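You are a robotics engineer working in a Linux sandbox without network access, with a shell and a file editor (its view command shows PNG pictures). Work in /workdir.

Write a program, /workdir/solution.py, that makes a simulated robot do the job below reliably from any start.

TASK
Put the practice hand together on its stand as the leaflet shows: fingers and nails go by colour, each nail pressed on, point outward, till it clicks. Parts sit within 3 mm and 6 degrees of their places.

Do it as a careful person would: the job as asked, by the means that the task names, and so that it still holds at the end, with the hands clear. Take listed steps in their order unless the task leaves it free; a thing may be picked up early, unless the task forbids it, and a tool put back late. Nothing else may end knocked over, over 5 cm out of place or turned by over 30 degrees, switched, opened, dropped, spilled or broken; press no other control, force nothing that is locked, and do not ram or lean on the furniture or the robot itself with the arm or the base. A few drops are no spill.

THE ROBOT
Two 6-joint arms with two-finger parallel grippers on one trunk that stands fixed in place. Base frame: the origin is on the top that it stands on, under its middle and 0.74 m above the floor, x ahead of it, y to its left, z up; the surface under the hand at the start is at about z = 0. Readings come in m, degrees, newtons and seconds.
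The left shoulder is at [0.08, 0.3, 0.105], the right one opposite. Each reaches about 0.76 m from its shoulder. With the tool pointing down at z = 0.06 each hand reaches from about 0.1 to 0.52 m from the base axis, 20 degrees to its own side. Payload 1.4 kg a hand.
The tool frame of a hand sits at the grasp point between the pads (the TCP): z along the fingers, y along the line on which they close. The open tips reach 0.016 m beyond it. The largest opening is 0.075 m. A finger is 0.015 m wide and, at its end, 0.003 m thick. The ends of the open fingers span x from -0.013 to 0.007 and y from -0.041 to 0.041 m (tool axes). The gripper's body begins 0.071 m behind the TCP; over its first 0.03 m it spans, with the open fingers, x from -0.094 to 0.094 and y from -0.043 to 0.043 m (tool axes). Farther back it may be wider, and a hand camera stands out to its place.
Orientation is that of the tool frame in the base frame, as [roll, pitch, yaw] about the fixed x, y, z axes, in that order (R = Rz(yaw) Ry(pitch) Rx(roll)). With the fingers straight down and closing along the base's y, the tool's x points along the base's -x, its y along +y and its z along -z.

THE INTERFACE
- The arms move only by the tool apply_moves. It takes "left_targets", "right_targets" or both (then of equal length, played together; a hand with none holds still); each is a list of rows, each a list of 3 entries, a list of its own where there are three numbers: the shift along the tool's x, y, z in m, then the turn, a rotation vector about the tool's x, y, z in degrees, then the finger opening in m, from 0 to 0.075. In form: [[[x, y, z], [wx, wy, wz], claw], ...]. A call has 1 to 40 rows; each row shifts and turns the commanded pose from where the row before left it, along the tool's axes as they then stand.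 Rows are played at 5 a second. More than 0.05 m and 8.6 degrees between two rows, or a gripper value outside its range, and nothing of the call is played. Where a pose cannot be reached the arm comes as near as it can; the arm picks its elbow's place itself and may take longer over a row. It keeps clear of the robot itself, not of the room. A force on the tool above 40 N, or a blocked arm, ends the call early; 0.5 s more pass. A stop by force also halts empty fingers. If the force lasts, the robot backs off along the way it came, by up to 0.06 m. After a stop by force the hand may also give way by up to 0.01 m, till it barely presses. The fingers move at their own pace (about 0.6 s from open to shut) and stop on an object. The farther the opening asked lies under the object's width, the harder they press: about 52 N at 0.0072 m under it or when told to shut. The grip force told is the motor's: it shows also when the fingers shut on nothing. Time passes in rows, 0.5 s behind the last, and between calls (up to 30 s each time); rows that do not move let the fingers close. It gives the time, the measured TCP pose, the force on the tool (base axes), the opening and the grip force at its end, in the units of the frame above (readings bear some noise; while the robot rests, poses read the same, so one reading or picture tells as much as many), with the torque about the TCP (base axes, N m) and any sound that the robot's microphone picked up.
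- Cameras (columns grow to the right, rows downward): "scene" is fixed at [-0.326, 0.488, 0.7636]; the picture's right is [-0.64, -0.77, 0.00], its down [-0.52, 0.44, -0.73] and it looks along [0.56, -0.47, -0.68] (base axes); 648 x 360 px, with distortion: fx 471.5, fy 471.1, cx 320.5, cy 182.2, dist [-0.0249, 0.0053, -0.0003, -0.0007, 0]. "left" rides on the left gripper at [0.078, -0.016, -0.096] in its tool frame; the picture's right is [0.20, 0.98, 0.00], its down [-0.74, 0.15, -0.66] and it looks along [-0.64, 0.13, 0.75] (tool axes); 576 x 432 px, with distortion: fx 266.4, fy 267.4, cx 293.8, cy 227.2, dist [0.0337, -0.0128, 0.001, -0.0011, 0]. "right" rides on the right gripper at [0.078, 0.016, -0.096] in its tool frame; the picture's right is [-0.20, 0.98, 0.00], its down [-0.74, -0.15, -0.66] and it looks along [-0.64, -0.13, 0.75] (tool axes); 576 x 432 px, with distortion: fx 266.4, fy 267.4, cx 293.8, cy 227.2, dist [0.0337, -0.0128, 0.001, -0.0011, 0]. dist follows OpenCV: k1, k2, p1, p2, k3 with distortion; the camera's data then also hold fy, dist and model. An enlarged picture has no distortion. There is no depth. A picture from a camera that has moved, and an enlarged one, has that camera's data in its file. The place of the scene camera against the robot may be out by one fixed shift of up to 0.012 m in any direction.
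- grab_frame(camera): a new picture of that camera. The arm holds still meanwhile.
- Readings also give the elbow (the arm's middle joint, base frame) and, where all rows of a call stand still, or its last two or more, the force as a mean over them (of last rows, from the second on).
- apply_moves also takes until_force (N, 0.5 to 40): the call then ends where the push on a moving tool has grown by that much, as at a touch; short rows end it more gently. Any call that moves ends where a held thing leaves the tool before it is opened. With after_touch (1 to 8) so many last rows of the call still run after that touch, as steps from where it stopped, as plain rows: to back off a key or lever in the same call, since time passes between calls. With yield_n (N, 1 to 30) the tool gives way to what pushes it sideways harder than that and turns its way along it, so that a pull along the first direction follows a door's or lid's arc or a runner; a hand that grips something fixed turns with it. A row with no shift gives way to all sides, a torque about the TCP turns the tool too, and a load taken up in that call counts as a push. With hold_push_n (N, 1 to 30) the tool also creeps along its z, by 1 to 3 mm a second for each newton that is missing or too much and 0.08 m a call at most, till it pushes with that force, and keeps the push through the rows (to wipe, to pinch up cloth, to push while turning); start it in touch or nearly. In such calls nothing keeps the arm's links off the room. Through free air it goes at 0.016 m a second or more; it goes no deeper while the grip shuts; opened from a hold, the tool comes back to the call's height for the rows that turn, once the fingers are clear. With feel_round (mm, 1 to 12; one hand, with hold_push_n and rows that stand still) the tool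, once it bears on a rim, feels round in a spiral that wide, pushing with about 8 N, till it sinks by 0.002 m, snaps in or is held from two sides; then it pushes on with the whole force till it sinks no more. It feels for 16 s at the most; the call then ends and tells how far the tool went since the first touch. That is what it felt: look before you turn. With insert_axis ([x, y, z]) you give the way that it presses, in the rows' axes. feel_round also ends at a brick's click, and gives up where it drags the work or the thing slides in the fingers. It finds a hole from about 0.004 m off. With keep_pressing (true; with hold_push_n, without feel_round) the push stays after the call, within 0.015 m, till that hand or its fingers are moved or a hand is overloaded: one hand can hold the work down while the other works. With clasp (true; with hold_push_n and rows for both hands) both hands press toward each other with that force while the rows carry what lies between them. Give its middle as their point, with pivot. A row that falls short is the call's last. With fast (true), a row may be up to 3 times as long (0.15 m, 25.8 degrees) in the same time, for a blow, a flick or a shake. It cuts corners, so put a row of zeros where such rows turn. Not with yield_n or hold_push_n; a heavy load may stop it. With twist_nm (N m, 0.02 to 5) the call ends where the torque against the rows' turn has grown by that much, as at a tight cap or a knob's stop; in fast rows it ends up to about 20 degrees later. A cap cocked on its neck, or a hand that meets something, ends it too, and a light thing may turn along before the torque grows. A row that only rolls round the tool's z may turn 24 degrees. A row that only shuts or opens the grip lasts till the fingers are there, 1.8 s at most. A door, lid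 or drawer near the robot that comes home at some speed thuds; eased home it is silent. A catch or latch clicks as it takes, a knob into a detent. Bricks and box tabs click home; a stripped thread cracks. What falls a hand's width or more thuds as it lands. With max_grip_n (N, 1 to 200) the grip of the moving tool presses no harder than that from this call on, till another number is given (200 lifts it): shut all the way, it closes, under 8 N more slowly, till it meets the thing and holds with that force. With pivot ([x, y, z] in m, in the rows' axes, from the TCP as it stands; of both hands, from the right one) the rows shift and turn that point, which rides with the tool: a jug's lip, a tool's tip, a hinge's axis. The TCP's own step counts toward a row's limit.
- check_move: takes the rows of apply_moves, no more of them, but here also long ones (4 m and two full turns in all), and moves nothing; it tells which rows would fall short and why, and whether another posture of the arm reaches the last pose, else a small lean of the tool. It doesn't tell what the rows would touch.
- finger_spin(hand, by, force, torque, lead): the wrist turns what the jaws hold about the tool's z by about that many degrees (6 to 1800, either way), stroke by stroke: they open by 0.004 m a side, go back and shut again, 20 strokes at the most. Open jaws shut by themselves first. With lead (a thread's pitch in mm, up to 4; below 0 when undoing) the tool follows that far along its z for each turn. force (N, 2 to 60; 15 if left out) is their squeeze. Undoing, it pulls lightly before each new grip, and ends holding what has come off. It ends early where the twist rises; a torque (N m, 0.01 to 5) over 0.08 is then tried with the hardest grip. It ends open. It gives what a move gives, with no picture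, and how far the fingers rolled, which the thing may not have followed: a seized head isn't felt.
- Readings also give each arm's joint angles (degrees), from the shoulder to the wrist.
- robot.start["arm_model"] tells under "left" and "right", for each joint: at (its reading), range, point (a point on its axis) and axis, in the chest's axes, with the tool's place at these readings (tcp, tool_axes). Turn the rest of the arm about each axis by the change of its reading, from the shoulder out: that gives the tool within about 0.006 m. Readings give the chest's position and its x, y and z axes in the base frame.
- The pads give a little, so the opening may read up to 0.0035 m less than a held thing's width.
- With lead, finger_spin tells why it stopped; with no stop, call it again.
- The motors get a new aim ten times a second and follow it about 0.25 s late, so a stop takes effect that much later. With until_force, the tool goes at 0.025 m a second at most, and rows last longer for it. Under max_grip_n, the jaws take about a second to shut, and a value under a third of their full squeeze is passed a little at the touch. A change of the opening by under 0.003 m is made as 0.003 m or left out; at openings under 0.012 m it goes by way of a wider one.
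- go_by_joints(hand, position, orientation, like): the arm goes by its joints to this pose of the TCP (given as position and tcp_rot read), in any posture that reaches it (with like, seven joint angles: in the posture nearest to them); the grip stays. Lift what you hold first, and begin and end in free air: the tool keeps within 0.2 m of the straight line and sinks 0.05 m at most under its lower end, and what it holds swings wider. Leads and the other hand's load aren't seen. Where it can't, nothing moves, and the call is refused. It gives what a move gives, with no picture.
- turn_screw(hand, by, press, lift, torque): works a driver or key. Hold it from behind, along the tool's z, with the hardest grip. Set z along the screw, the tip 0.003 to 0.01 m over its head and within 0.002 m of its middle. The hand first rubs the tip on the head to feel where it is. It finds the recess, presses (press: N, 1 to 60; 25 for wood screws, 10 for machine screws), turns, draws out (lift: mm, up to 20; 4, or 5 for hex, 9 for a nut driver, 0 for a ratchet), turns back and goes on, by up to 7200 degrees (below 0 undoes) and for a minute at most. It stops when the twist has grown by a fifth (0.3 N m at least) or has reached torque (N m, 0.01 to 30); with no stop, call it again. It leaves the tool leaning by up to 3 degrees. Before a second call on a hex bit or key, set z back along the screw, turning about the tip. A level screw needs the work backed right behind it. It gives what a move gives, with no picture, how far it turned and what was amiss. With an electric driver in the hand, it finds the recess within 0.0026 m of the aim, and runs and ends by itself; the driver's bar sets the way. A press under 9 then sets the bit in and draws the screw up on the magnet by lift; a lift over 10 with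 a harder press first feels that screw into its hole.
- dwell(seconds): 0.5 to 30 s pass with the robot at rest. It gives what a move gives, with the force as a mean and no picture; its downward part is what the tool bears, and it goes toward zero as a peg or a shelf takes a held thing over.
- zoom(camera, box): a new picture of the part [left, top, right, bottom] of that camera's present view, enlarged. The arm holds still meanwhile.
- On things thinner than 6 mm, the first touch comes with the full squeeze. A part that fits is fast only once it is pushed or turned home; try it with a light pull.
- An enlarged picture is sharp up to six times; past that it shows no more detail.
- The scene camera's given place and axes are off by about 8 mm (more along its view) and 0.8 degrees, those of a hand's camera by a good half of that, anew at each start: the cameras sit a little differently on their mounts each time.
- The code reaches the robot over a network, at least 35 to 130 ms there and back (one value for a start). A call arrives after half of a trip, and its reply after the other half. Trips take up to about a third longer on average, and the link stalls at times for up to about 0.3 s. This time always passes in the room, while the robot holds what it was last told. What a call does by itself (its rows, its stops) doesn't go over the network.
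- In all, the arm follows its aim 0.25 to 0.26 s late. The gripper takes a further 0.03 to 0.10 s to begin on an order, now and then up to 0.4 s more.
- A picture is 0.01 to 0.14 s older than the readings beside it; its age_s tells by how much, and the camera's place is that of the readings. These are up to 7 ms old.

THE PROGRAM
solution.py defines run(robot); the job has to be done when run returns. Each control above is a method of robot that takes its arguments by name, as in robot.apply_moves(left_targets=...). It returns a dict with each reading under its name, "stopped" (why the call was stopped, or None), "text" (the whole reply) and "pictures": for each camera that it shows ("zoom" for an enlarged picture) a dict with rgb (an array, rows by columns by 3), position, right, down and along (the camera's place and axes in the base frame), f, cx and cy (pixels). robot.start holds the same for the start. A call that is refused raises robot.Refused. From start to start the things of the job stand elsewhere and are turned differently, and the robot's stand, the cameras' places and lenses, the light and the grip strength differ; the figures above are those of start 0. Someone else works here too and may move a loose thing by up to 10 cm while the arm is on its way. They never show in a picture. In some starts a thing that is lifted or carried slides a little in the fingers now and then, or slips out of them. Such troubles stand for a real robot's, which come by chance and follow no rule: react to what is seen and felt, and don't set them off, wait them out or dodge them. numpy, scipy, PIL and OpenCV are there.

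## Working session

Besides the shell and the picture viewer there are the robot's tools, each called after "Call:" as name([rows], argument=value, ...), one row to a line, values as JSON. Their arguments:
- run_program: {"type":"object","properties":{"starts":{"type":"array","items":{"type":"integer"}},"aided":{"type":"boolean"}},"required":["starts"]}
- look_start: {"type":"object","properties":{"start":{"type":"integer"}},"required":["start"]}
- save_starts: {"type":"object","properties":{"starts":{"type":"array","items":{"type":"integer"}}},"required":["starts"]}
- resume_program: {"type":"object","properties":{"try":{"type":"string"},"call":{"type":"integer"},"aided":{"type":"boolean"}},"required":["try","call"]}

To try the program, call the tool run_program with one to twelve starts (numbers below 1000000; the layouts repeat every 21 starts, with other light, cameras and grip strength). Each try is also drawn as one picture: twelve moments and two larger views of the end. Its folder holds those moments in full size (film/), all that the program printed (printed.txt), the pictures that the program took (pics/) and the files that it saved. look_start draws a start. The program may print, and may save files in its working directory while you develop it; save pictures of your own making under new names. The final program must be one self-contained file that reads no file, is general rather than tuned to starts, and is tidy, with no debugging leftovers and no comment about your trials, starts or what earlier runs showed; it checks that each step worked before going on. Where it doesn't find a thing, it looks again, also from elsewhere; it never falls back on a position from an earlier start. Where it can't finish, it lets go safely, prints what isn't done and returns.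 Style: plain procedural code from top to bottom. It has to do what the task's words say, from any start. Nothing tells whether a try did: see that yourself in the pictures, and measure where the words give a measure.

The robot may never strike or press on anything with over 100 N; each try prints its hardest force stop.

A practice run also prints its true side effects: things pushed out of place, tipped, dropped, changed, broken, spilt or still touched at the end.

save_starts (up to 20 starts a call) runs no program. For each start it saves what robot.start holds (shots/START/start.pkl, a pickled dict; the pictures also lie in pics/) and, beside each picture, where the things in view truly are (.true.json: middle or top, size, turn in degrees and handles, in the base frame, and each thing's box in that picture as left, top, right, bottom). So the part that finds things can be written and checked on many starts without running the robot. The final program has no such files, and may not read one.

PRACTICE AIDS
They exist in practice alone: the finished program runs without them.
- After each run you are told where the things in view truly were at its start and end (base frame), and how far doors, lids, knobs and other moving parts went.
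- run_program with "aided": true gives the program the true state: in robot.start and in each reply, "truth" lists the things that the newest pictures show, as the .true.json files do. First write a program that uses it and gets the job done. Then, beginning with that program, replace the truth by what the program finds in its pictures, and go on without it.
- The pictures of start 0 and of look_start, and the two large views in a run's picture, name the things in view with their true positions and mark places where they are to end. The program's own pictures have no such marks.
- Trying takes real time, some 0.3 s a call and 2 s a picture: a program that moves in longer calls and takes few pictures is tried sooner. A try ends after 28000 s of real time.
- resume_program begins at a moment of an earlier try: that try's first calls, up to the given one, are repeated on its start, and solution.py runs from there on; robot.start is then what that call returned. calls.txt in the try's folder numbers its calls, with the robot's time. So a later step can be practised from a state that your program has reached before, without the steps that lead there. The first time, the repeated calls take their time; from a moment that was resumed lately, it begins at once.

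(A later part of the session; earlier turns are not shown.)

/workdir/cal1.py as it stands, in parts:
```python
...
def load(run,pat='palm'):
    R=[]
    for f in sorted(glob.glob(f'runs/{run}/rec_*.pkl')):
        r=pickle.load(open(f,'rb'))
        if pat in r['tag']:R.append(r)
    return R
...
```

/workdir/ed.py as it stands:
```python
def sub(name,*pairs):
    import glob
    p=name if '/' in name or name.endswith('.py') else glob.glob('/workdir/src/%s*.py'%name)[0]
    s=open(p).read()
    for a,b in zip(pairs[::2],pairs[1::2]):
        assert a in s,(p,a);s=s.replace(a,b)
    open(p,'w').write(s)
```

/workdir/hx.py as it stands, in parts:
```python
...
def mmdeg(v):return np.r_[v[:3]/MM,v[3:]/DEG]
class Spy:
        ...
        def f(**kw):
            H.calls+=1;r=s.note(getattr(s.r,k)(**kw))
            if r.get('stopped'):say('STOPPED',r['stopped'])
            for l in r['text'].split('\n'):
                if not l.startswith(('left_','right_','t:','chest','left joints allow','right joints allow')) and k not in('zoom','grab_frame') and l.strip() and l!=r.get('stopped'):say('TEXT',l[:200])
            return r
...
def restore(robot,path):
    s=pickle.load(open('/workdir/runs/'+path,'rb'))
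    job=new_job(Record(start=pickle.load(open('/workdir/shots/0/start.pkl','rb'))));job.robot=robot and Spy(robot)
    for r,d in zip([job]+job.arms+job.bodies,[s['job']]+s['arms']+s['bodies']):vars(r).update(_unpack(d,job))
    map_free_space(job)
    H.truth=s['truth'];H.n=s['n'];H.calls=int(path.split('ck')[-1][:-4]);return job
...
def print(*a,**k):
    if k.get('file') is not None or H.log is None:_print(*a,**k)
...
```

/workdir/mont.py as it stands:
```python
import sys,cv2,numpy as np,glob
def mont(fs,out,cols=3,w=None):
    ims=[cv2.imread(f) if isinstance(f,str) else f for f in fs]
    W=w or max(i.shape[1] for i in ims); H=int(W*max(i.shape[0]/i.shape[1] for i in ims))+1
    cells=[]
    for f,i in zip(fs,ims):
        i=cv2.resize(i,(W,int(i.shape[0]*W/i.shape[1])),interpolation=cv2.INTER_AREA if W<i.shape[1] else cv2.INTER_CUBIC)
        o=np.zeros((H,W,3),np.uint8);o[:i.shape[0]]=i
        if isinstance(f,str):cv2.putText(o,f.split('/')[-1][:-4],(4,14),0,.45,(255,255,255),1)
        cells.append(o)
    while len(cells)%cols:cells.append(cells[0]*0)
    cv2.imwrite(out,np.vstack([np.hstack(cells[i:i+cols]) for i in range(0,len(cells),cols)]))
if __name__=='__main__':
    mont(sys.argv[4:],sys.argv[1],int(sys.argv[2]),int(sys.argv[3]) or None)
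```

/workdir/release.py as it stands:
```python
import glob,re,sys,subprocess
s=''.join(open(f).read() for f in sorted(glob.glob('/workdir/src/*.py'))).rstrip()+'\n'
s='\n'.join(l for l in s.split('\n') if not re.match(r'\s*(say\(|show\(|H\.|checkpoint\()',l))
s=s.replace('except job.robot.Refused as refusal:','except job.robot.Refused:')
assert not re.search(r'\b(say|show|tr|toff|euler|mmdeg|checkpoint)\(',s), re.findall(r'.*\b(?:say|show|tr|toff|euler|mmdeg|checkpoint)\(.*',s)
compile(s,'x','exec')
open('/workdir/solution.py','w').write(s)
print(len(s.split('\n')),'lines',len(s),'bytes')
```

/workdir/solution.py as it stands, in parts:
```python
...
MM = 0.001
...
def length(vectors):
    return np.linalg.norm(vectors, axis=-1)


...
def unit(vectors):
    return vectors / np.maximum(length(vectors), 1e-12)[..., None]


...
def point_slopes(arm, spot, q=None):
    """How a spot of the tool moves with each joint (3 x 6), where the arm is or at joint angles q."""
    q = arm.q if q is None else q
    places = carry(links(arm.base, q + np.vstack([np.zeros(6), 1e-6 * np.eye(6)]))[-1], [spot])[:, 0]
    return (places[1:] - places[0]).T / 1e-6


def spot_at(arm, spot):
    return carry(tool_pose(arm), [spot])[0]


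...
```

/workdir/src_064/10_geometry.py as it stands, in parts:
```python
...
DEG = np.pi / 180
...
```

```bash
cd /workdir && cat > q36.py <<'E'
from hx import *
import glob
for s in (1066,526,532,1064):
    d='063_start%d'%s
    cks=sorted(glob.glob('runs/%s/ck*.pkl'%d),key=lambda f:int(f.split('ck')[-1][:-4]))
    job=restore(None,cks[-1][5:])
    M=np.load('runs/%s/misses.npy'%d)
    print(s,[mmdeg(a.errors[12:]) for a in job.arms],len(M))
    big,miss,lead,band,start,goal,aim,q,t=M[:,0],M[:,1:7],M[:,7:13],M[:,13:19],M[:,19:25],M[:,25:31],M[:,31:37],M[:,37:43],M[:,43]
    # side guess: by swing sign near the stand is ambiguous, so print both
    for lo,hi in ((25,35),(35,42),(42,50),(50,65),(65,90),(90,140)):
        m=(q[:,2]>lo*DEG)&(q[:,2]<hi*DEG)&(q[:,1]>10*DEG)
        if m.sum():
            lag=(aim-q)[m]/DEG
            print(lo,hi,m.sum(),'mean',lag.mean(0).round(2).tolist(),'sd',lag.std(0).round(2).tolist(),'miss',np.sqrt((miss[m,:3]**2).mean(0))*1000)
E
python3 q36.py
```

```text
1066 [array([ 6.8,  1.1, -1.4,  0.3, -1.1,  0.5]), array([-7. , -0.7, -1.5,  0.1, -0.9, -0.1])] 2000
25 35 63 mean [-0.01, -0.12, 0.27, -0.18, -0.02, -0.02] sd [0.19, 1.07, 1.92, 1.07, 0.35, 0.29] miss [1.4 1.3 3.8]
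35 42 99 mean [-0.0, -0.24, 0.22, -0.2, -0.06, 0.06] sd [0.18, 0.9, 1.01, 0.74, 0.34, 0.26] miss [1.  1.  3.2]
42 50 163 mean [-0.03, -0.22, 0.13, -0.17, -0.06, -0.05] sd [0.16, 0.81, 0.77, 0.49, 0.34, 0.23] miss [1.1 1.  2.2]
50 65 180 mean [-0.01, 0.03, 0.12, -0.19, -0.18, -0.05] sd [0.22, 0.9, 0.72, 0.6, 0.34, 0.32] miss [0.9 1.1 2.1]
65 90 428 mean [-0.03, -0.14, 0.12, 0.0, -0.24, 0.01] sd [0.21, 0.75, 0.73, 0.8, 0.5, 0.35] miss [1.  1.1 2. ]
90 140 582 mean [-0.06, -0.28, 0.17, 0.44, -0.18, 0.11] sd [0.25, 0.67, 0.56, 0.96, 0.39, 0.4] miss [1.1 1.3 1.6]
526 [array([-9.4, -2.5,  0.9,  0.2, -0.5, -0.4]), array([ 5.8,  0.2, -2.8,  0. , -0.5, -0.1])] 479
25 35 25 mean [-0.14, 0.81, -1.69, 0.93, 0.05, -0.06] sd [0.17, 0.92, 1.69, 1.11, 0.34, 0.29] miss [1.6 1.2 4.6]
35 42 63 mean [-0.14, 0.47, -1.29, 0.73, -0.06, -0.15] sd [0.16, 0.94, 1.26, 0.8, 0.37, 0.17] miss [1.4 1.1 2.6]
42 50 115 mean [-0.06, -0.14, -0.73, 0.27, -0.08, -0.14] sd [0.14, 0.8, 1.07, 0.7, 0.37, 0.17] miss [1.1 1.  2.4]
50 65 109 mean [-0.13, 0.36, -1.05, 0.57, 0.03, -0.1] sd [0.16, 0.69, 0.54, 0.42, 0.23, 0.18] miss [1.2 1.1 1.9]
65 90 49 mean [-0.03, 0.11, -0.38, 0.21, 0.07, -0.1] sd [0.18, 0.54, 0.64, 0.46, 0.33, 0.26] miss [1.1 0.9 1.3]
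90 140 62 mean [-0.16, 0.04, -0.32, 0.31, -0.09, -0.11] sd [0.2, 0.67, 0.44, 0.61, 0.33, 0.37] miss [1.3 1.1 1.9]
532 [array([-8.7, -0.6,  1.9,  0.3, -0.6,  0.6]), array([20.3,  4.6, -3.9,  0.3, -1.1, -1.4])] 615
25 35 13 mean [-0.15, -1.34, 2.64, -1.72, 0.23, 0.03] sd [0.18, 1.08, 1.83, 0.92, 0.34, 0.2] miss [1.3 2.5 4.7]
35 42 58 mean [-0.1, -0.36, 1.09, -0.86, 0.06, -0.01] sd [0.13, 0.9, 1.42, 0.74, 0.32, 0.18] miss [1.6 1.2 4.3]
42 50 179 mean [-0.11, -0.51, 1.27, -0.96, 0.13, 0.05] sd [0.13, 0.74, 0.81, 0.63, 0.25, 0.17] miss [1.1 1.1 2.1]
50 65 105 mean [-0.05, -0.13, 0.48, -0.48, 0.01, 0.04] sd [0.13, 0.75, 0.59, 0.42, 0.29, 0.23] miss [0.9 1.1 2. ]
65 90 127 mean [0.05, 0.07, 0.31, -0.44, -0.0, 0.15] sd [0.15, 0.76, 0.55, 0.52, 0.44, 0.26] miss [1.  1.1 1.5]
90 140 78 mean [0.09, 0.22, 0.39, -0.64, 0.03, 0.16] sd [0.23, 0.75, 0.48, 0.59, 0.42, 0.35] miss [0.9 1.2 1.5]
1064 [array([-12.6,  -0.6,   1.8,  -0.2,  -0.5,   0.5]), array([ 4.5, -0.4,  0.1, -0. , -1.1,  0. ])] 582
25 35 19 mean [-0.15, -0.6, 1.22, -0.62, 0.11, 0.07] sd [0.19, 0.95, 1.36, 0.83, 0.24, 0.26] miss [1.3 1.  3.1]
35 42 33 mean [-0.17, -0.42, 0.44, -0.26, 0.08, -0.07] sd [0.11, 0.83, 0.69, 0.45, 0.24, 0.2] miss [1.2 0.9 2.6]
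42 50 76 mean [-0.14, -0.33, 0.2, -0.13, -0.0, -0.14] sd [0.12, 0.74, 0.55, 0.42, 0.27, 0.16] miss [1.2 0.8 2.2]
50 65 147 mean [-0.04, -0.24, -0.26, 0.05, -0.38, -0.08] sd [0.22, 0.77, 0.52, 0.4, 0.63, 0.26] miss [0.9 0.8 1.6]
65 90 148 mean [-0.06, -0.09, 0.08, -0.06, 0.09, -0.11] sd [0.26, 0.72, 0.4, 0.36, 0.41, 0.25] miss [1.  0.8 1.3]
90 140 81 mean [-0.16, 0.01, 0.15, -0.06, 0.03, -0.16] sd [0.26, 0.77, 0.45, 0.58, 0.36, 0.27] miss [1.  0.8 1.9]
```

```bash
cd /workdir && python3 - <<'E'
from ed import sub
sub('60','''    The wrist and the shoulder are moved first, since they take the finest steps.
    """
    lead = arm.lead
    for attempt in range(8):
        slopes = point_slopes(arm, spot)
        miss = target - spot_at(arm, spot) + drop * slopes[:, 1] / slopes[Z, 1]
        if attempt > 2 and length(miss) > 5 * MM:
''','''    The wrist and the shoulder are moved first, since they take the finest steps. A miss that lasts is an obstacle.
    """
    lead, miss = arm.lead, np.zeros(3)
    for attempt in range(8):
        slopes, before = point_slopes(arm, spot), miss
        miss = target - spot_at(arm, spot) + drop * slopes[:, 1] / slopes[Z, 1]
        if attempt > 2 and length(miss) > 5 * MM and (attempt > 5 or before @ unit(miss) > 3 * MM):
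''')
E
python3 release.py && python3 -m pyflakes solution.py; sed -n 1,60p solution.py; awk 'length>125' solution.py | wc -l
```

```text
2722 lines 134994 bytes
"""Put the practice hand together on its stand: palm, then fingers, then nails.

Poses are 4x4 matrices in metres. One Kalman filter holds the arms' joint errors, the
cameras' mounts and the poses of all things; every picture of a known shape refines it.
"""
from types import SimpleNamespace as Record

import cv2
import numpy as np
from scipy.interpolate import PchipInterpolator
from scipy.linalg import block_diag
from scipy.ndimage import grey_dilation
from scipy.spatial import ConvexHull
from scipy.spatial.transform import Rotation

MM = 0.001
DEG = np.pi / 180
X, Y, Z = 0, 1, 2
UP = np.array([0.0, 0.0, 1.0])


class Setback(Exception):
    """A step did not go as planned. The job looks again and goes on from what it finds."""


# ---------------------------------------------------------------- geometry

def shift(x=0.0, y=0.0, z=0.0):
    x, y, z = np.broadcast_arrays(x, y, z)
    pose = np.tile(np.eye(4), x.shape + (1, 1))
    pose[..., :3, 3] = np.stack([x, y, z], -1)
    return pose


def spin(axis, angle):
    angle = np.asarray(angle, float)
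    pose = np.tile(np.eye(4), angle.shape + (1, 1))
    a, b = (axis + 1) % 3, (axis + 2) % 3
    pose[..., a, a] = pose[..., b, b] = np.cos(angle)
    pose[..., b, a] = np.sin(angle)
    pose[..., a, b] = -pose[..., b, a]
    return pose


def frame(axes, origin):
    pose = np.eye(4)
    pose[:3, :3], pose[:3, 3] = axes, origin
    return pose


def inverse(pose):
    return np.linalg.inv(pose)


def carry(pose, points):
    """Points (n x 3) seen from the frame that the pose, or each of many poses, is given in."""
    return np.asarray(points, float) @ np.swapaxes(pose[..., :3, :3], -1, -2) + pose[..., None, :3, 3]


def nudged(pose, step):
16
python3.13: No module named pyflakes
```

Call:
run_program(starts=[537,538,539,540,541,542,543,544,545,546,547,548], aided=false)

```text
start 537: the program ran to its end; ended at 1823 s after 1360 calls; force stops 0; side effects: none; picture: runs/065_start537/film.png
truly, at the start (base frame, m): hand stand middle [0.252, -0.058, 0.015], turned -101.0 degrees; practice palm middle [0.297, 0.169, 0.011], turned -118.0 degrees; red ball thumb middle [0.142, -0.277, 0.008], turned -2.0 degrees; yellow ball finger middle [0.232, -0.304, 0.008], turned 82.0 degrees; green ball finger middle [0.321, -0.567, 0.008], turned 66.0 degrees; blue ball finger middle [0.049, -0.148, 0.008], turned -4.0 degrees; purple ball finger middle [0.264, -0.36, 0.008], turned 98.0 degrees; red almond nail middle [0.304, -0.312, 0.006], turned 31.0 degrees; yellow almond nail middle [0.226, -0.429, 0.006], turned 79.0 degrees; green almond nail middle [0.371, -0.229, 0.006], turned 144.0 degrees; blue almond nail middle [0.399, -0.364, 0.005], turned 153.0 degrees; purple almond nail middle [0.375, -0.424, 0.02], turned 101.0 degrees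; tip holder middle [0.369, -0.378, 0.01], turned 101.0 degrees; leaflet middle [0.609, -0.062, 0.133], turned -85.0 degrees
truly, at the end (base frame, m): hand stand middle [0.252, -0.058, 0.015], turned -101.0 degrees; practice palm middle [0.21, -0.051, 0.023], turned -102.0 degrees; blue ball finger middle [0.298, -0.098, 0.02], turned -115.0 degrees; purple ball finger middle [0.272, -0.119, 0.02], turned -132.0 degrees; purple almond nail middle [0.292, -0.137, 0.023], turned -133.0 degrees; tip holder middle [0.367, -0.378, 0.01], turned 101.0 degrees
Setback after 215 s: the right arm stopped short.
Setback after 395 s: the green finger slipped out of the jaws.
Setback after 568 s: the purple finger is not where it was.
Setback after 678 s: the red finger is not where it was.
Setback after 1529 s: the blue nail is not where it was.
The hand is together.

start 538: the program ran to its end; ended at 1180 s after 1032 calls; force stops 0; side effects: none; picture: runs/065_start538/film.png
truly, at the start (base frame, m): hand stand middle [0.364, -0.204, 0.015], turned 133.0 degrees; practice palm middle [0.218, 0.024, 0.011], turned 67.0 degrees; red ball thumb middle [0.679, -0.539, 0.008], turned 129.0 degrees; yellow ball finger middle [0.395, -0.441, 0.008], turned 111.0 degrees; green ball finger middle [0.569, -0.578, 0.008], turned -88.0 degrees; blue ball finger middle [0.271, -0.399, 0.008], turned 113.0 degrees; purple ball finger middle [0.464, -0.508, 0.008], turned -136.0 degrees; red almond nail middle [0.469, -0.395, 0.006], turned -51.0 degrees; yellow almond nail middle [0.616, -0.529, 0.006], turned -162.0 degrees; green almond nail middle [0.541, -0.232, 0.006], turned -8.0 degrees; blue almond nail middle [0.494, -0.454, 0.006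], turned 35.0 degrees; purple almond nail middle [0.547, -0.431, 0.006], turned 168.0 degrees; leaflet middle [0.484, 0.039, 0.133], turned -46.0 degrees; cotton bud pot middle [0.065, 0.631, 0.048], turned -45.0 degrees
truly, at the end (base frame, m): hand stand middle [0.364, -0.204, 0.015], turned 133.0 degrees; practice palm middle [0.394, -0.174, 0.023], turned 132.0 degrees; red ball thumb middle [0.42, -0.232, 0.02], turned -166.0 degrees; yellow ball finger middle [0.351, -0.262, 0.02], turned 152.0 degrees; green ball finger middle [0.32, -0.247, 0.02], turned 136.0 degrees; blue ball finger middle [0.303, -0.217, 0.02], turned 118.0 degrees; purple ball finger middle [0.302, -0.182, 0.02], turned 98.0 degrees; red almond nail middle [0.426, -0.256, 0.023], turned -167.0 degrees; yellow almond nail middle [0.335, -0.292, 0.022], turned 153.0 degrees; green almond nail middle [0.293, -0.275, 0.023], turned 136.0 degrees; blue almond nail middle [0.272, -0.233, 0.022], turned 116.0 degrees; purple almond nail middle [0.275, -0.186, 0.022], turned 99.0 degrees
Setback after 243 s: something is in the way of the right hand.
Setback after 253 s: something is in the way of the right hand.
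Setback after 565 s: the purple finger slipped out of the jaws.
The hand is together.

start 539: the program ran to its end; ended at 1547 s after 1274 calls; force stops 0; side effects: none; picture: runs/065_start539/film.png
truly, at the start (base frame, m): hand stand middle [0.493, -0.023, 0.015], turned 0.0 degrees; practice palm middle [0.749, 0.09, 0.011], turned -125.0 degrees; red ball thumb middle [0.299, 0.193, 0.008], turned -104.0 degrees; yellow ball finger middle [0.285, 0.077, 0.008], turned -11.0 degrees; green ball finger middle [0.098, 0.055, 0.008], turned -92.0 degrees; blue ball finger middle [0.465, 0.18, 0.008], turned 4.0 degrees; purple ball finger middle [0.353, 0.062, 0.008], turned 174.0 degrees; red almond nail middle [0.344, -0.116, 0.006], turned 39.0 degrees; yellow almond nail middle [0.228, -0.128, 0.006], turned 136.0 degrees; green almond nail middle [0.373, -0.039, 0.006], turned 23.0 degrees; blue almond nail middle [0.234, 0.049, 0.006], turned -94.0 degrees; purple almond nail middle [0.168, -0.139, 0.006], turned -123.0 degrees; leaflet middle [0.536, -0.321, 0.133], turned -170.0 degrees; tip holder middle [0.245, -0.047, 0.01], turned 0.0 degrees
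truly, at the end (base frame, m): hand stand middle [0.493, -0.024, 0.015], turned 0.0 degrees; practice palm middle [0.493, -0.066, 0.023], turned 0.0 degrees; red ball thumb middle [0.433, -0.046, 0.02], turned 62.0 degrees; yellow ball finger middle [0.456, 0.025, 0.02], turned 22.0 degrees; green ball finger middle [0.489, 0.037, 0.02], turned 3.0 degrees; blue ball finger middle [0.522, 0.03, 0.02], turned -13.0 degrees; purple ball finger middle [0.549, 0.008, 0.02], turned -33.0 degrees; red almond nail middle [0.412, -0.035, 0.023], turned 61.0 degrees; yellow almond nail middle [0.443, 0.057, 0.022], turned 21.0 degrees; green almond nail middle [0.487, 0.076, 0.023], turned 4.0 degrees; blue almond nail middle [0.53, 0.065, 0.023], turned -13.0 degrees; purple almond nail middle [0.564, 0.031, 0.022], turned -33.0 degrees; leaflet middle [0.536, -0.321, 0.133], turned -170.0 degrees
Setback after 811 s: the yellow finger is not where it was.
The hand is together.

start 540: the simulator could not run this start; take another

start 541: the program ran to its end; ended at 1156 s after 997 calls; force stops 0; side effects: none; picture: runs/065_start541/film.png
truly, at the start (base frame, m): hand stand middle [0.492, -0.023, 0.015], turned 1.0 degrees; practice palm middle [0.749, -0.074, 0.011], turned -65.0 degrees; red ball thumb middle [0.113, 0.144, 0.008], turned -121.0 degrees; yellow ball finger middle [0.371, 0.189, 0.008], turned 17.0 degrees; green ball finger middle [0.114, 0.04, 0.008], turned 5.0 degrees; blue ball finger middle [0.338, 0.082, 0.008], turned -1.0 degrees; purple ball finger middle [0.208, 0.083, 0.008], turned 113.0 degrees; red almond nail middle [0.322, -0.136, 0.006], turned -23.0 degrees; yellow almond nail middle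 [0.2, -0.092, 0.006], turned 28.0 degrees; green almond nail middle [0.424, 0.148, 0.006], turned 11.0 degrees; blue almond nail middle [0.248, -0.123, 0.006], turned -18.0 degrees; purple almond nail middle [0.223, 0.152, 0.006], turned -30.0 degrees; leaflet middle [0.517, -0.346, 0.133], turned -174.0 degrees; tip holder middle [0.245, -0.047, 0.01], turned 0.0 degrees
truly, at the end (base frame, m): hand stand middle [0.492, -0.023, 0.015], turned 1.0 degrees; practice palm middle [0.494, -0.066, 0.023], turned 0.0 degrees; red ball thumb middle [0.433, -0.047, 0.02], turned 63.0 degrees; yellow ball finger middle [0.455, 0.025, 0.02], turned 24.0 degrees; green ball finger middle [0.487, 0.038, 0.02], turned 6.0 degrees; blue ball finger middle [0.521, 0.03, 0.02], turned -12.0 degrees; purple ball finger middle [0.548, 0.008, 0.02], turned -31.0 degrees; red almond nail middle [0.411, -0.036, 0.023], turned 65.0 degrees; yellow almond nail middle [0.442, 0.056, 0.023], turned 24.0 degrees; green almond nail middle [0.484, 0.077, 0.022], turned 5.0 degrees; blue almond nail middle [0.529, 0.065, 0.022], turned -13.0 degrees; purple almond nail middle [0.562, 0.031, 0.023], turned -34.0 degrees; leaflet middle [0.517, -0.346, 0.133], turned -174.0 degrees
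The hand is together.

start 542: the program ran to its end; ended at 1476 s after 1249 calls; force stops 0; side effects: none; picture: runs/065_start542/film.png
truly, at the start (base frame, m): hand stand middle [0.398, -0.196, 0.015], turned 134.0 degrees; practice palm middle [0.243, -0.004, 0.011], turned -39.0 degrees; red ball thumb middle [0.53, -0.506, 0.008], turned 168.0 degrees; yellow ball finger middle [0.313, -0.398, 0.008], turned 168.0 degrees; green ball finger middle [0.484, -0.632, 0.008], turned 143.0 degrees; blue ball finger middle [0.357, -0.492, 0.008], turned 47.0 degrees; purple ball finger middle [0.438, -0.459, 0.008], turned 156.0 degrees; red almond nail middle [0.532, -0.329, 0.02], turned 135.0 degrees; yellow almond nail middle [0.718, -0.337, 0.006], turned 110.0 degrees; green almond nail middle [0.484, -0.392, 0.006], turned 169.0 degrees; blue almond nail middle [0.599, -0.219, 0.006], turned -139.0 degrees; purple almond nail middle [0.564, -0.445, 0.006], turned -130.0 degrees; leaflet middle [0.556, 0.057, 0.133], turned -44.0 degrees; cotton bud pot middle [0.065, 0.631, 0.048], turned -45.0 degrees
truly, at the end (base frame, m): hand stand middle [0.399, -0.196, 0.015], turned 134.0 degrees; practice palm middle [0.429, -0.166, 0.023], turned 134.0 degrees; red ball thumb middle [0.455, -0.224, 0.02], turned -164.0 degrees; yellow ball finger middle [0.388, -0.256, 0.02], turned 156.0 degrees; green ball finger middle [0.357, -0.241, 0.02], turned 139.0 degrees; blue ball finger middle [0.339, -0.212, 0.02], turned 120.0 degrees; purple ball finger middle [0.337, -0.176, 0.02], turned 100.0 degrees; red almond nail middle [0.462, -0.247, 0.022], turned -164.0 degrees; yellow almond nail middle [0.374, -0.287, 0.022],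 turned 154.0 degrees; green almond nail middle [0.331, -0.271, 0.022], turned 139.0 degrees; blue almond nail middle [0.308, -0.229, 0.022], turned 120.0 degrees; purple almond nail middle [0.31, -0.181, 0.023], turned 100.0 degrees
Setback after 317 s: the jaws missed the yellow finger.
Setback after 690 s: the jaws missed the yellow nail.
Setback after 728 s: something is in the way of the right hand.
Setback after 736 s: the right arm cannot reach.
Setback after 757 s: something is in the way of the right hand.
Setback after 784 s: the jaws missed the yellow nail.
Setback after 832 s: the yellow nail has shifted in the jaws.
The hand is together.

start 543: the program ran to its end; ended at 958 s after 779 calls; force stops 0; side effects: none; picture: runs/065_start543/film.png
truly, at the start (base frame, m): hand stand middle [0.318, -0.087, 0.015], turned 89.0 degrees; practice palm middle [0.252, 0.239, 0.011], turned -69.0 degrees; red ball thumb middle [0.071, -0.464, 0.008], turned -111.0 degrees; yellow ball finger middle [0.256, -0.292, 0.008], turned 108.0 degrees; green ball finger middle [0.225, -0.578, 0.008], turned 163.0 degrees; blue ball finger middle [0.151, -0.243, 0.008], turned 83.0 degrees; purple ball finger middle [0.241, -0.365, 0.008], turned -144.0 degrees; red almond nail middle [0.343, -0.309, 0.02], turned 90.0 degrees; green almond nail middle [0.423, -0.256, 0.006], turned 153.0 degrees; blue almond nail middle [0.467, -0.333, 0.006], turned -179.0 degrees; purple almond nail middle [0.434, -0.434, 0.006], turned -117.0 degrees; tip holder middle [0.347, -0.355, 0.01], turned 90.0 degrees; leaflet middle [0.589, -0.052, 0.133], turned -85.0 degrees
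truly, at the end (base frame, m): hand stand middle [0.318, -0.087, 0.015], turned 89.0 degrees; practice palm middle [0.361, -0.086, 0.023], turned 89.0 degrees; red ball thumb middle [0.341, -0.147, 0.02], turned 153.0 degrees; yellow ball finger middle [0.27, -0.123, 0.02], turned 113.0 degrees; green ball finger middle [0.257, -0.091, 0.02], turned 94.0 degrees; blue ball finger middle [0.264, -0.058, 0.02], turned 78.0 degrees; purple ball finger middle [0.288, -0.03, 0.02], turned 57.0 degrees; red almond nail middle [0.329, -0.169, 0.023], turned 152.0 degrees; yellow almond nail middle [0.239, -0.137, 0.023], turned 112.0 degrees; green almond nail middle [0.218, -0.094, 0.023], turned 93.0 degrees; blue almond nail middle [0.23, -0.051, 0.023], turned 77.0 degrees; purple almond nail middle [0.265, -0.016, 0.022], turned 59.0 degrees
The hand is together.

start 544: the program ran to its end; ended at 1501 s after 1319 calls; force stops 0; side effects: none; picture: runs/065_start544/film.png
truly, at the start (base frame, m): hand stand middle [0.288, 0.171, 0.015], turned 88.0 degrees; practice palm middle [0.299, 0.395, 0.011], turned 114.0 degrees; red ball thumb middle [0.144, -0.15, 0.008], turned -74.0 degrees; yellow ball finger middle [0.303, -0.005, 0.008], turned -71.0 degrees; green ball finger middle [0.264, -0.318, 0.008], turned 0.0 degrees; blue ball finger middle [0.172, -0.007, 0.008], turned 72.0 degrees; purple ball finger middle [0.237, -0.184, 0.008], turned 124.0 degrees; red almond nail middle [0.266, -0.104, 0.006], turned 94.0 degrees; yellow almond nail middle [0.358, -0.319, 0.006], turned 8.0 degrees; green almond nail middle [0.343, -0.063, 0.02], turned 90.0 degrees; blue almond nail middle [0.418, -0.084, 0.006], turned -7.0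 degrees; purple almond nail middle [0.245, -0.238, 0.006], turned 53.0 degrees; tip holder middle [0.347, -0.155, 0.01], turned 90.0 degrees; leaflet middle [0.598, 0.039, 0.133], turned -77.0 degrees; tall glass middle [0.69, -0.449, 0.075], turned -90.0 degrees; art brush middle [0.705, -0.435, 0.125], turned 5.0 degrees
truly, at the end (base frame, m): hand stand middle [0.288, 0.171, 0.015], turned 88.0 degrees; practice palm middle [0.33, 0.17, 0.023], turned 88.0 degrees; blue ball finger middle [0.235, 0.202, 0.02], turned 75.0 degrees; purple ball finger middle [0.259, 0.228, 0.02], turned 55.0 degrees; purple almond nail middle [0.237, 0.243, 0.022], turned 55.0 degrees
Setback after 763 s: the yellow finger is not where it was.
Setback after 1118 s: the green finger is not where it was.
Setback after 1434 s: the left arm stopped short.
The hand is together.

start 545: the program ran to its end; ended at 1092 s after 878 calls; force stops 0; side effects: none; picture: runs/065_start545/film.png
truly, at the start (base frame, m): hand stand middle [0.323, -0.007, 0.015], turned 90.0 degrees; practice palm middle [0.327, 0.226, 0.011], turned 9.0 degrees; red ball thumb middle [0.429, -0.23, 0.008], turned 6.0 degrees; yellow ball finger middle [0.132, -0.167, 0.008], turned 166.0 degrees; green ball finger middle [0.207, -0.424, 0.008], turned -59.0 degrees; blue ball finger middle [0.126, -0.044, 0.008], turned 177.0 degrees; purple ball finger middle [0.224, -0.272, 0.008], turned 109.0 degrees; red almond nail middle [0.281, -0.179, 0.006], turned 110.0 degrees; yellow almond nail middle [0.209, -0.341, 0.006], turned 135.0 degrees; green almond nail middle [0.348, -0.144, 0.006], turned -30.0 degrees; blue almond nail middle [0.24, -0.191, 0.006], turned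 -75.0 degrees; purple almond nail middle [0.287, -0.246, 0.006], turned 22.0 degrees; tip holder middle [0.35, -0.272, 0.01], turned 90.0 degrees; leaflet middle [0.6, -0.039, 0.133], turned -91.0 degrees; tall glass middle [0.69, -0.549, 0.075], turned -90.0 degrees
truly, at the end (base frame, m): hand stand middle [0.324, -0.007, 0.015], turned 90.0 degrees; practice palm middle [0.366, -0.007, 0.023], turned 89.0 degrees; blue ball finger middle [0.27, 0.023, 0.02], turned 76.0 degrees; purple ball finger middle [0.292, 0.049, 0.02], turned 55.0 degrees; purple almond nail middle [0.27, 0.065, 0.022], turned 56.0 degrees
The hand is together.

start 546: the program ran to its end; ended at 1241 s after 984 calls; force stops 0; side effects: none; picture: runs/065_start546/film.png
truly, at the start (base frame, m): hand stand middle [0.361, 0.152, 0.015], turned -92.0 degrees; practice palm middle [0.232, 0.361, 0.011], turned -76.0 degrees; red ball thumb middle [0.146, 0.213, 0.008], turned 160.0 degrees; yellow ball finger middle [0.155, -0.029, 0.008], turned -75.0 degrees; green ball finger middle [0.227, -0.212, 0.008], turned -52.0 degrees; blue ball finger middle [0.256, 0.008, 0.008], turned 85.0 degrees; purple ball finger middle [0.096, -0.099, 0.008], turned 86.0 degrees; red almond nail middle [0.276, -0.124, 0.006], turned -138.0 degrees; yellow almond nail middle [0.446, -0.213, 0.006], turned 86.0 degrees; green almond nail middle [0.448, -0.027, 0.006], turned -69.0 degrees; blue almond nail middle [0.491, -0.132, 0.006], turned -138.0 degrees; purple almond nail middle [0.398, -0.103, 0.006], turned 114.0 degrees; tip holder middle [0.347, -0.105, 0.01], turned 90.0 degrees; leaflet middle [0.628, 0.22, 0.133], turned -86.0 degrees; tall glass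 middle [0.69, -0.399, 0.075], turned -90.0 degrees
truly, at the end (base frame, m): hand stand middle [0.361, 0.152, 0.015], turned -92.0 degrees; practice palm middle [0.318, 0.153, 0.023], turned -91.0 degrees; red ball thumb middle [0.338, 0.214, 0.02], turned -28.0 degrees; yellow ball finger middle [0.409, 0.189, 0.02], turned -69.0 degrees; green ball finger middle [0.422, 0.156, 0.02], turned -88.0 degrees; blue ball finger middle [0.414, 0.123, 0.02], turned -103.0 degrees; purple ball finger middle [0.391, 0.097, 0.02], turned -122.0 degrees; red almond nail middle [0.349, 0.235, 0.023], turned -29.0 degrees; yellow almond nail middle [0.441, 0.201, 0.023], turned -69.0 degrees; green almond nail middle [0.461, 0.157, 0.023], turned -89.0 degrees; blue almond nail middle [0.448, 0.115, 0.023], turned -104.0 degrees; purple almond nail middle [0.414, 0.083, 0.022], turned -122.0 degrees
The hand is together.

start 547: the program ran to its end; ended at 1478 s after 1253 calls; force stops 0; side effects: none; picture: runs/065_start547/film.png
truly, at the start (base frame, m): hand stand middle [0.508, -0.066, 0.015], turned 9.0 degrees; practice palm middle [0.712, 0.081, 0.011], turned -6.0 degrees; red ball thumb middle [0.04, 0.122, 0.008], turned -101.0 degrees; yellow ball finger middle [0.3, 0.124, 0.008], turned 8.0 degrees; green ball finger middle [0.092, -0.014, 0.008], turned -22.0 degrees; blue ball finger middle [0.352, 0.148, 0.008], turned 15.0 degrees; purple ball finger middle [0.226, 0.085, 0.008], turned 3.0 degrees; red almond nail middle [0.336, 0.011, 0.006], turned -155.0 degrees; yellow almond nail middle [0.176, 0.032, 0.006], turned 51.0 degrees; green almond nail middle [0.377, 0.07, 0.006], turned 52.0 degrees; blue almond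 nail middle [0.277, -0.236, 0.006], turned 4.0 degrees; purple almond nail middle [0.203, -0.147, 0.006], turned 79.0 degrees; leaflet middle [0.58, -0.344, 0.133], turned 175.0 degrees; tip holder middle [0.245, -0.047, 0.01], turned 0.0 degrees
truly, at the end (base frame, m): hand stand middle [0.508, -0.066, 0.015], turned 9.0 degrees; practice palm middle [0.515, -0.108, 0.023], turned 9.0 degrees; red ball thumb middle [0.452, -0.097, 0.02], turned 73.0 degrees; yellow ball finger middle [0.464, -0.023, 0.02], turned 31.0 degrees; green ball finger middle [0.495, -0.005, 0.02], turned 11.0 degrees; blue ball finger middle [0.527, -0.007, 0.02], turned -4.0 degrees; purple ball finger middle [0.558, -0.026, 0.02], turned -23.0 degrees; red almond nail middle [0.429, -0.09, 0.023], turned 70.0 degrees; yellow almond nail middle [0.447, 0.006, 0.022], turned 30.0 degrees; green almond nail middle [0.487, 0.033, 0.023], turned 12.0 degrees; blue almond nail middle [0.529, 0.028, 0.023], turned -4.0 degrees; purple almond nail middle [0.569, -0.001, 0.023], turned -27.0 degrees; leaflet middle [0.58, -0.344, 0.133], turned 175.0 degrees
Setback after 640 s: something is in the way of the right hand.
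Setback after 740 s: the purple finger did not go in.
Setback after 1166 s: something is in the way of the left hand.
The hand is together.

start 548: the program ran to its end; ended at 1656 s after 1217 calls; force stops 0; side effects: none; picture: runs/065_start548/film.png
truly, at the start (base frame, m): hand stand middle [0.494, -0.021, 0.015], turned -3.0 degrees; practice palm middle [0.744, -0.133, 0.011], turned 49.0 degrees; red ball thumb middle [0.187, 0.056, 0.008], turned -98.0 degrees; yellow ball finger middle [0.297, 0.069, 0.008], turned 108.0 degrees; green ball finger middle [0.135, 0.162, 0.008], turned 3.0 degrees; blue ball finger middle [0.415, 0.202, 0.008], turned 62.0 degrees; purple ball finger middle [0.211, 0.197, 0.008], turned 159.0 degrees; red almond nail middle [0.29, 0.0, 0.006], turned -93.0 degrees; green almond nail middle [0.346, -0.074, 0.02], turned -4.0 degrees; purple almond nail middle [0.236, -0.015, 0.006], turned -154.0 degrees; leaflet middle [0.446, -0.352, 0.133], turned -178.0 degrees; tip holder middle [0.254, -0.072, 0.01], turned -4.0 degrees
truly, at the end (base frame, m): hand stand middle [0.494, -0.021, 0.015], turned -3.0 degrees; practice palm middle [0.493, -0.064, 0.023], turned -3.0 degrees; red ball thumb middle [0.433, -0.04, 0.02], turned 60.0 degrees; yellow ball finger middle [0.46, 0.029, 0.02], turned 19.0 degrees; green ball finger middle [0.492, 0.041, 0.02], turned 3.0 degrees; blue ball finger middle [0.526, 0.031, 0.02], turned -17.0 degrees; purple ball finger middle [0.551, 0.008, 0.02], turned -33.0 degrees; red almond nail middle [0.412, -0.028, 0.023], turned 61.0 degrees; yellow almond nail middle [0.448, 0.061, 0.022], turned 20.0 degrees; green almond nail middle [0.49, 0.08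, 0.022], turned 2.0 degrees; blue almond nail middle [0.535, 0.065, 0.022], turned -14.0 degrees; purple almond nail middle [0.566, 0.031, 0.023], turned -34.0 degrees; leaflet middle [0.446, -0.352, 0.133], turned -178.0 degrees
Setback after 276 s: the palm slipped out of the jaws.
Setback after 302 s: something is in the way of the right hand.
The hand is together.
```

```bash
cd /workdir && cp solution.py release_7.py && cp -r src src_065 && cat ends.py && head -2 e061.txt && cat > e065.txt <<'E'
537: 252 -58 15 -101, 210 -51 23 -102, -, -, -, 298 -98 20 -115, 272 -119 20 -132, -, -, -, -, 292 -137 23 -133
538: 364 -204 15 133, 394 -174 23 132, 420 -232 20 -166, 351 -262 20 152, 320 -247 20 136, 303 -217 20 118, 302 -182 20 98, 426 -256 23 -167, 335 -292 22 153, 293 -275 23 136, 272 -233 22 116, 275 -186 22 99
539: 493 -24 15 0, 493 -66 23 0, 433 -46 20 62, 456 25 20 22, 489 37 20 3, 522 30 20 -13, 549 8 20 -33, 412 -35 23 61, 443 57 22 21, 487 76 23 4, 530 65 23 -13, 564 31 22 -33
541: 492 -23 15 1, 494 -66 23 0, 433 -47 20 63, 455 25 20 24, 487 38 20 6, 521 30 20 -12, 548 8 20 -31, 411 -36 23 65, 442 56 23 24, 484 77 22 5, 529 65 22 -13, 562 31 23 -34
542: 399 -196 15 134, 429 -166 23 134, 455 -224 20 -164, 388 -256 20 156, 357 -241 20 139, 339 -212 20 120, 337 -176 20 100, 462 -247 22 -164, 374 -287 22 154, 331 -271 22 139, 308 -229 22 120, 310 -181 23 100
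543: 318 -87 15 89, 361 -86 23 89, 341 -147 20 153, 270 -123 20 113, 257 -91 20 94, 264 -58 20 78, 288 -30 20 57, 329 -169 23 152, 239 -137 23 112, 218 -94 23 93, 230 -51 23 77, 265 -16 22 59
544: 288 171 15 88, 330 170 23 88, -, -, -, 235 202 20 75, 259 228 20 55, -, -, -, -, 237 243 22 55
545: 324 -7 15 90, 366 -7 23 89, -, -, -, 270 23 20 76, 292 49 20 55, -, -, -, -, 270 65 22 56
546: 361 152 15 -92, 318 153 23 -91, 338 214 20 -28, 409 189 20 -69, 422 156 20 -88, 414 123 20 -103, 391 97 20 -122, 349 235 23 -29, 441 201 23 -69, 461 157 23 -89, 448 115 23 -104, 414 83 22 -122
547: 508 -66 15 9, 515 -108 23 9, 452 -97 20 73, 464 -23 20 31, 495 -5 20 11, 527 -7 20 -4, 558 -26 20 -23, 429 -90 23 70, 447 6 22 30, 487 33 23 12, 529 28 23 -4, 569 -1 23 -27
548: 494 -21 15 -3, 493 -64 23 -3, 433 -40 20 60, 460 29 20 19, 492 41 20 3, 526 31 20 -17, 551 8 20 -33, 412 -28 23 61, 448 61 22 20, 490 80 22 2, 535 65 22 -14, 566 31 23 -34
E
python3 ends.py e065.txt; ls runs/065_start537 runs/065_start537/film; ls runs/065_start537/pics | tail -8
```

```text
"offsets of true end poses from the seats: rows of x y z yaw for stand, palm, 5 fingers, 5 nails"
import sys,numpy as np,pickle,json,glob
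import hx
from hx import *
tj=json.load(open(sorted(glob.glob('/workdir/shots/0/pics/*scene*.true.json')+glob.glob('/workdir/shots/0/*scene*.true.json'))[0]))
tj=tj if isinstance(tj,list) else tj.get('things',tj)
SIZE={o['name']:o['size'] for o in tj}
FL={c:SIZE.get(c+(' ball thumb' if c=='red' else ' ball finger')) for c in COLOURS}
def P(r):return shift(*r[:3]/1000)@spin(Z,r[3]*DEG)
for line in open(sys.argv[1]).read().strip().split('\n'):
    name,rest=line.split(':');R=np.array([[float(x) for x in p.split()] if p.strip()!='-' else [np.nan]*4 for p in rest.split(',')])
    stand=P(R[0]);palm=P(R[1])@shift(.0072,.0029);out=[];worst=[0,0]
    def off(seat,pose,mid):
        d=(inverse(seat@shift(*mid))@pose@shift(*mid));v=(np.hypot(*d[:2,3])*1000,np.degrees(np.arctan2(d[1,0],d[0,0])))
        if np.isfinite(v[0]):worst[0]=max(worst[0],v[0]);worst[1]=max(worst[1],abs(v[1]))
        return '%.1f/%+.0f'%v
    out.append('P '+off(stand@seat_on_stand(),palm,(0,0,0))+' F')
    F=[]
    for k,c in enumerate(COLOURS):
        h=FL[c][1]/2-.0064;f=P(R[2+k])@shift(0,-h);F.append(f);out.append(off(palm@seat_on_palm(c),f,(0,h,0)))
    out.append('N')
    for k,c in enumerate(COLOURS):out.append(off(F[k]@seat_on_finger(c),P(R[7+k]),(0,0,0)))
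    print(name,' '.join(out),'| worst %.1f mm %.0f deg'%tuple(worst),'z',np.nanmin(R[7:,2]),np.nanmax(R[7:,2]))
525: 295 168 15 -93,252 168 23 -93,275 228 20 -30,345 201 20 -71,356 169 20 -89,348 136 20 -105,323 110 20 -126,287 249 23 -30,377 212 22 -72,395 170 22 -89,381 127 23 -105,345 94 22 -124
526: 506 -66 15 10,514 -108 23 10,451 -99 20 73,461 -25 20 33,491 -6 20 14,524 -8 20 -2,556 -25 20 -22,427 -92 22 72,442 4 23 30,482 32 22 15,525 28 23 -3,566 0 23 -21
537 P 0.2/-1 F nan/+nan nan/+nan nan/+nan 1.1/-0 2.0/+2 N nan/+nan nan/+nan nan/+nan nan/+nan 0.5/-1 | worst 2.0 mm 2 deg z 23.0 23.0
538 P 0.4/-1 F 0.3/-0 1.2/-2 0.3/-1 0.8/-1 0.5/-2 N 0.3/-1 0.5/+1 0.3/+0 0.9/-2 0.2/+1 | worst 1.2 mm 2 deg z 22.0 23.0
539 P 1.6/+0 F 0.5/-0 0.8/-0 1.4/-1 1.1/-0 0.5/-1 N 0.7/-1 0.1/-1 0.2/+1 0.3/+0 0.1/-0 | worst 1.6 mm 1 deg z 22.0 23.0
541 P 0.3/-1 F 1.0/+1 1.2/+2 2.0/+2 1.4/+1 1.5/+1 N 0.3/+2 1.2/-0 1.1/-1 0.6/-1 0.5/-3 | worst 2.0 mm 3 deg z 22.0 23.0
542 P 0.7/+0 F 2.1/-0 1.9/-0 1.1/+0 1.2/-1 1.6/-2 N 0.5/+0 0.5/-2 0.5/+0 0.8/-0 0.2/-0 | worst 2.1 mm 2 deg z 22.0 23.0
543 P 0.5/+0 F 1.3/+2 1.0/+2 1.8/+1 2.1/+2 0.8/-0 N 1.0/-1 0.9/-1 0.3/-1 1.0/-1 0.9/+2 | worst 2.1 mm 2 deg z 22.0 23.0
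544 P 1.2/-0 F nan/+nan nan/+nan nan/+nan 0.8/-0 1.2/-1 N nan/+nan nan/+nan nan/+nan nan/+nan 0.8/-0 | worst 1.2 mm 1 deg z 22.0 22.0
545 P 1.5/-1 F nan/+nan nan/+nan nan/+nan 0.3/-0 1.1/-2 N nan/+nan nan/+nan nan/+nan nan/+nan 0.5/+1 | worst 1.5 mm 2 deg z 22.0 22.0
546 P 0.9/+1 F 1.3/+1 0.6/-0 0.2/-1 0.3/+1 0.8/+1 N 0.7/-1 0.4/+0 0.4/-1 0.7/-1 0.6/+0 | worst 1.3 mm 1 deg z 22.0 23.0
547 P 1.0/+0 F 1.2/+2 1.2/-0 1.7/-2 1.3/-0 0.2/-0 N 0.4/-3 1.0/-1 0.7/+1 0.7/+0 0.4/-4 | worst 1.7 mm 4 deg z 22.0 23.0
548 P 0.1/-0 F 1.6/+1 0.2/-0 1.7/+2 0.3/-1 1.5/+2 N 0.2/+1 1.0/+1 0.2/-1 1.4/+3 0.1/-1 | worst 1.7 mm 3 deg z 22.0 23.0
runs/065_start537:
calls.txt
film
film.png
pics
printed.txt
solution.py

runs/065_start537/film:
00_0s.png
01_62s.png
02_101s.png
03_170s.png
04_283s.png
05_443s.png
06_611s.png
07_846s.png
08_1057s.png
09_1301s.png
10_1520s.png
11_1823s.png
983_zoom.json
983_zoom.png
990_zoom.json
990_zoom.png
992_zoom.json
992_zoom.png
994_zoom.json
994_zoom.png
```

View /workdir/runs/065_start537/film.png

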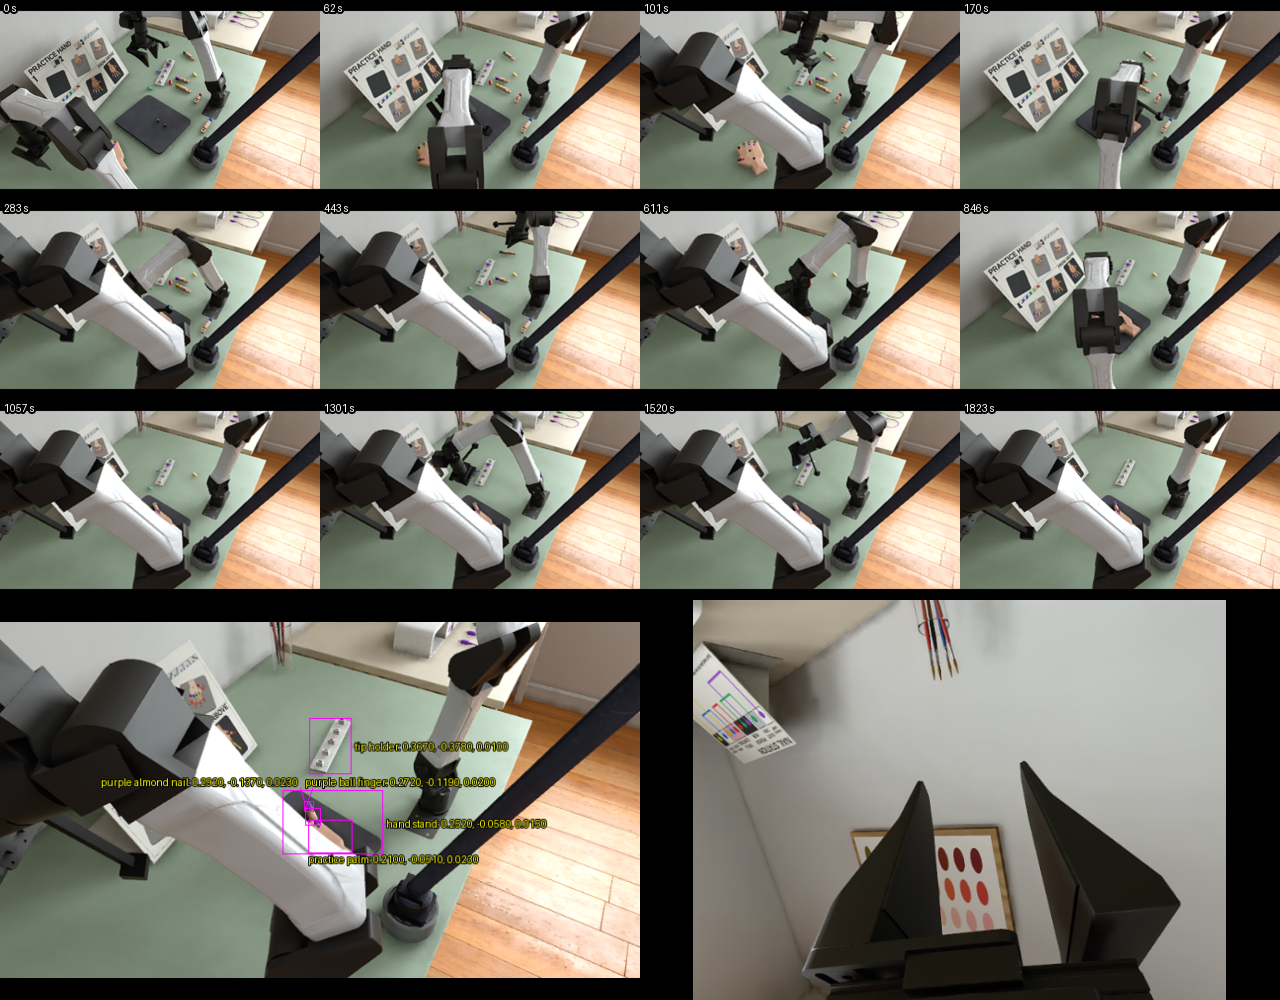

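```bash
cd /workdir && for s in 537 544 545; do ls runs/065_start$s/pics/*.png | wc -l; tail -32 runs/065_start$s/calls.txt | cut -c1-70 | grep -v apply_moves | tail -8; done; python3 mont.py v/a.png 6 260 $(for s in 537 544 545; do ls runs/065_start$s/pics/*.png | sort -t/ -k4 -n | tail -12; done)
```

```text
395
1351 1810.7 s zoom
1352 1810.9 s zoom
1354 1816.5 s zoom
1355 1816.7 s zoom
1356 1816.9 s zoom
1357 1817.1 s zoom
1358 1817.3 s zoom
1359 1817.5 s zoom
302
1310 1489.0 s zoom
1311 1489.2 s zoom
1313 1494.9 s zoom
1314 1495.1 s zoom
1315 1495.2 s zoom
1316 1495.4 s zoom
1317 1495.6 s zoom
1318 1495.8 s zoom
235
869 1081.3 s zoom
870 1081.5 s zoom
872 1085.2 s zoom
873 1085.4 s zoom
874 1085.5 s zoom
875 1085.7 s zoom
876 1085.8 s zoom
877 1086.0 s zoom
```

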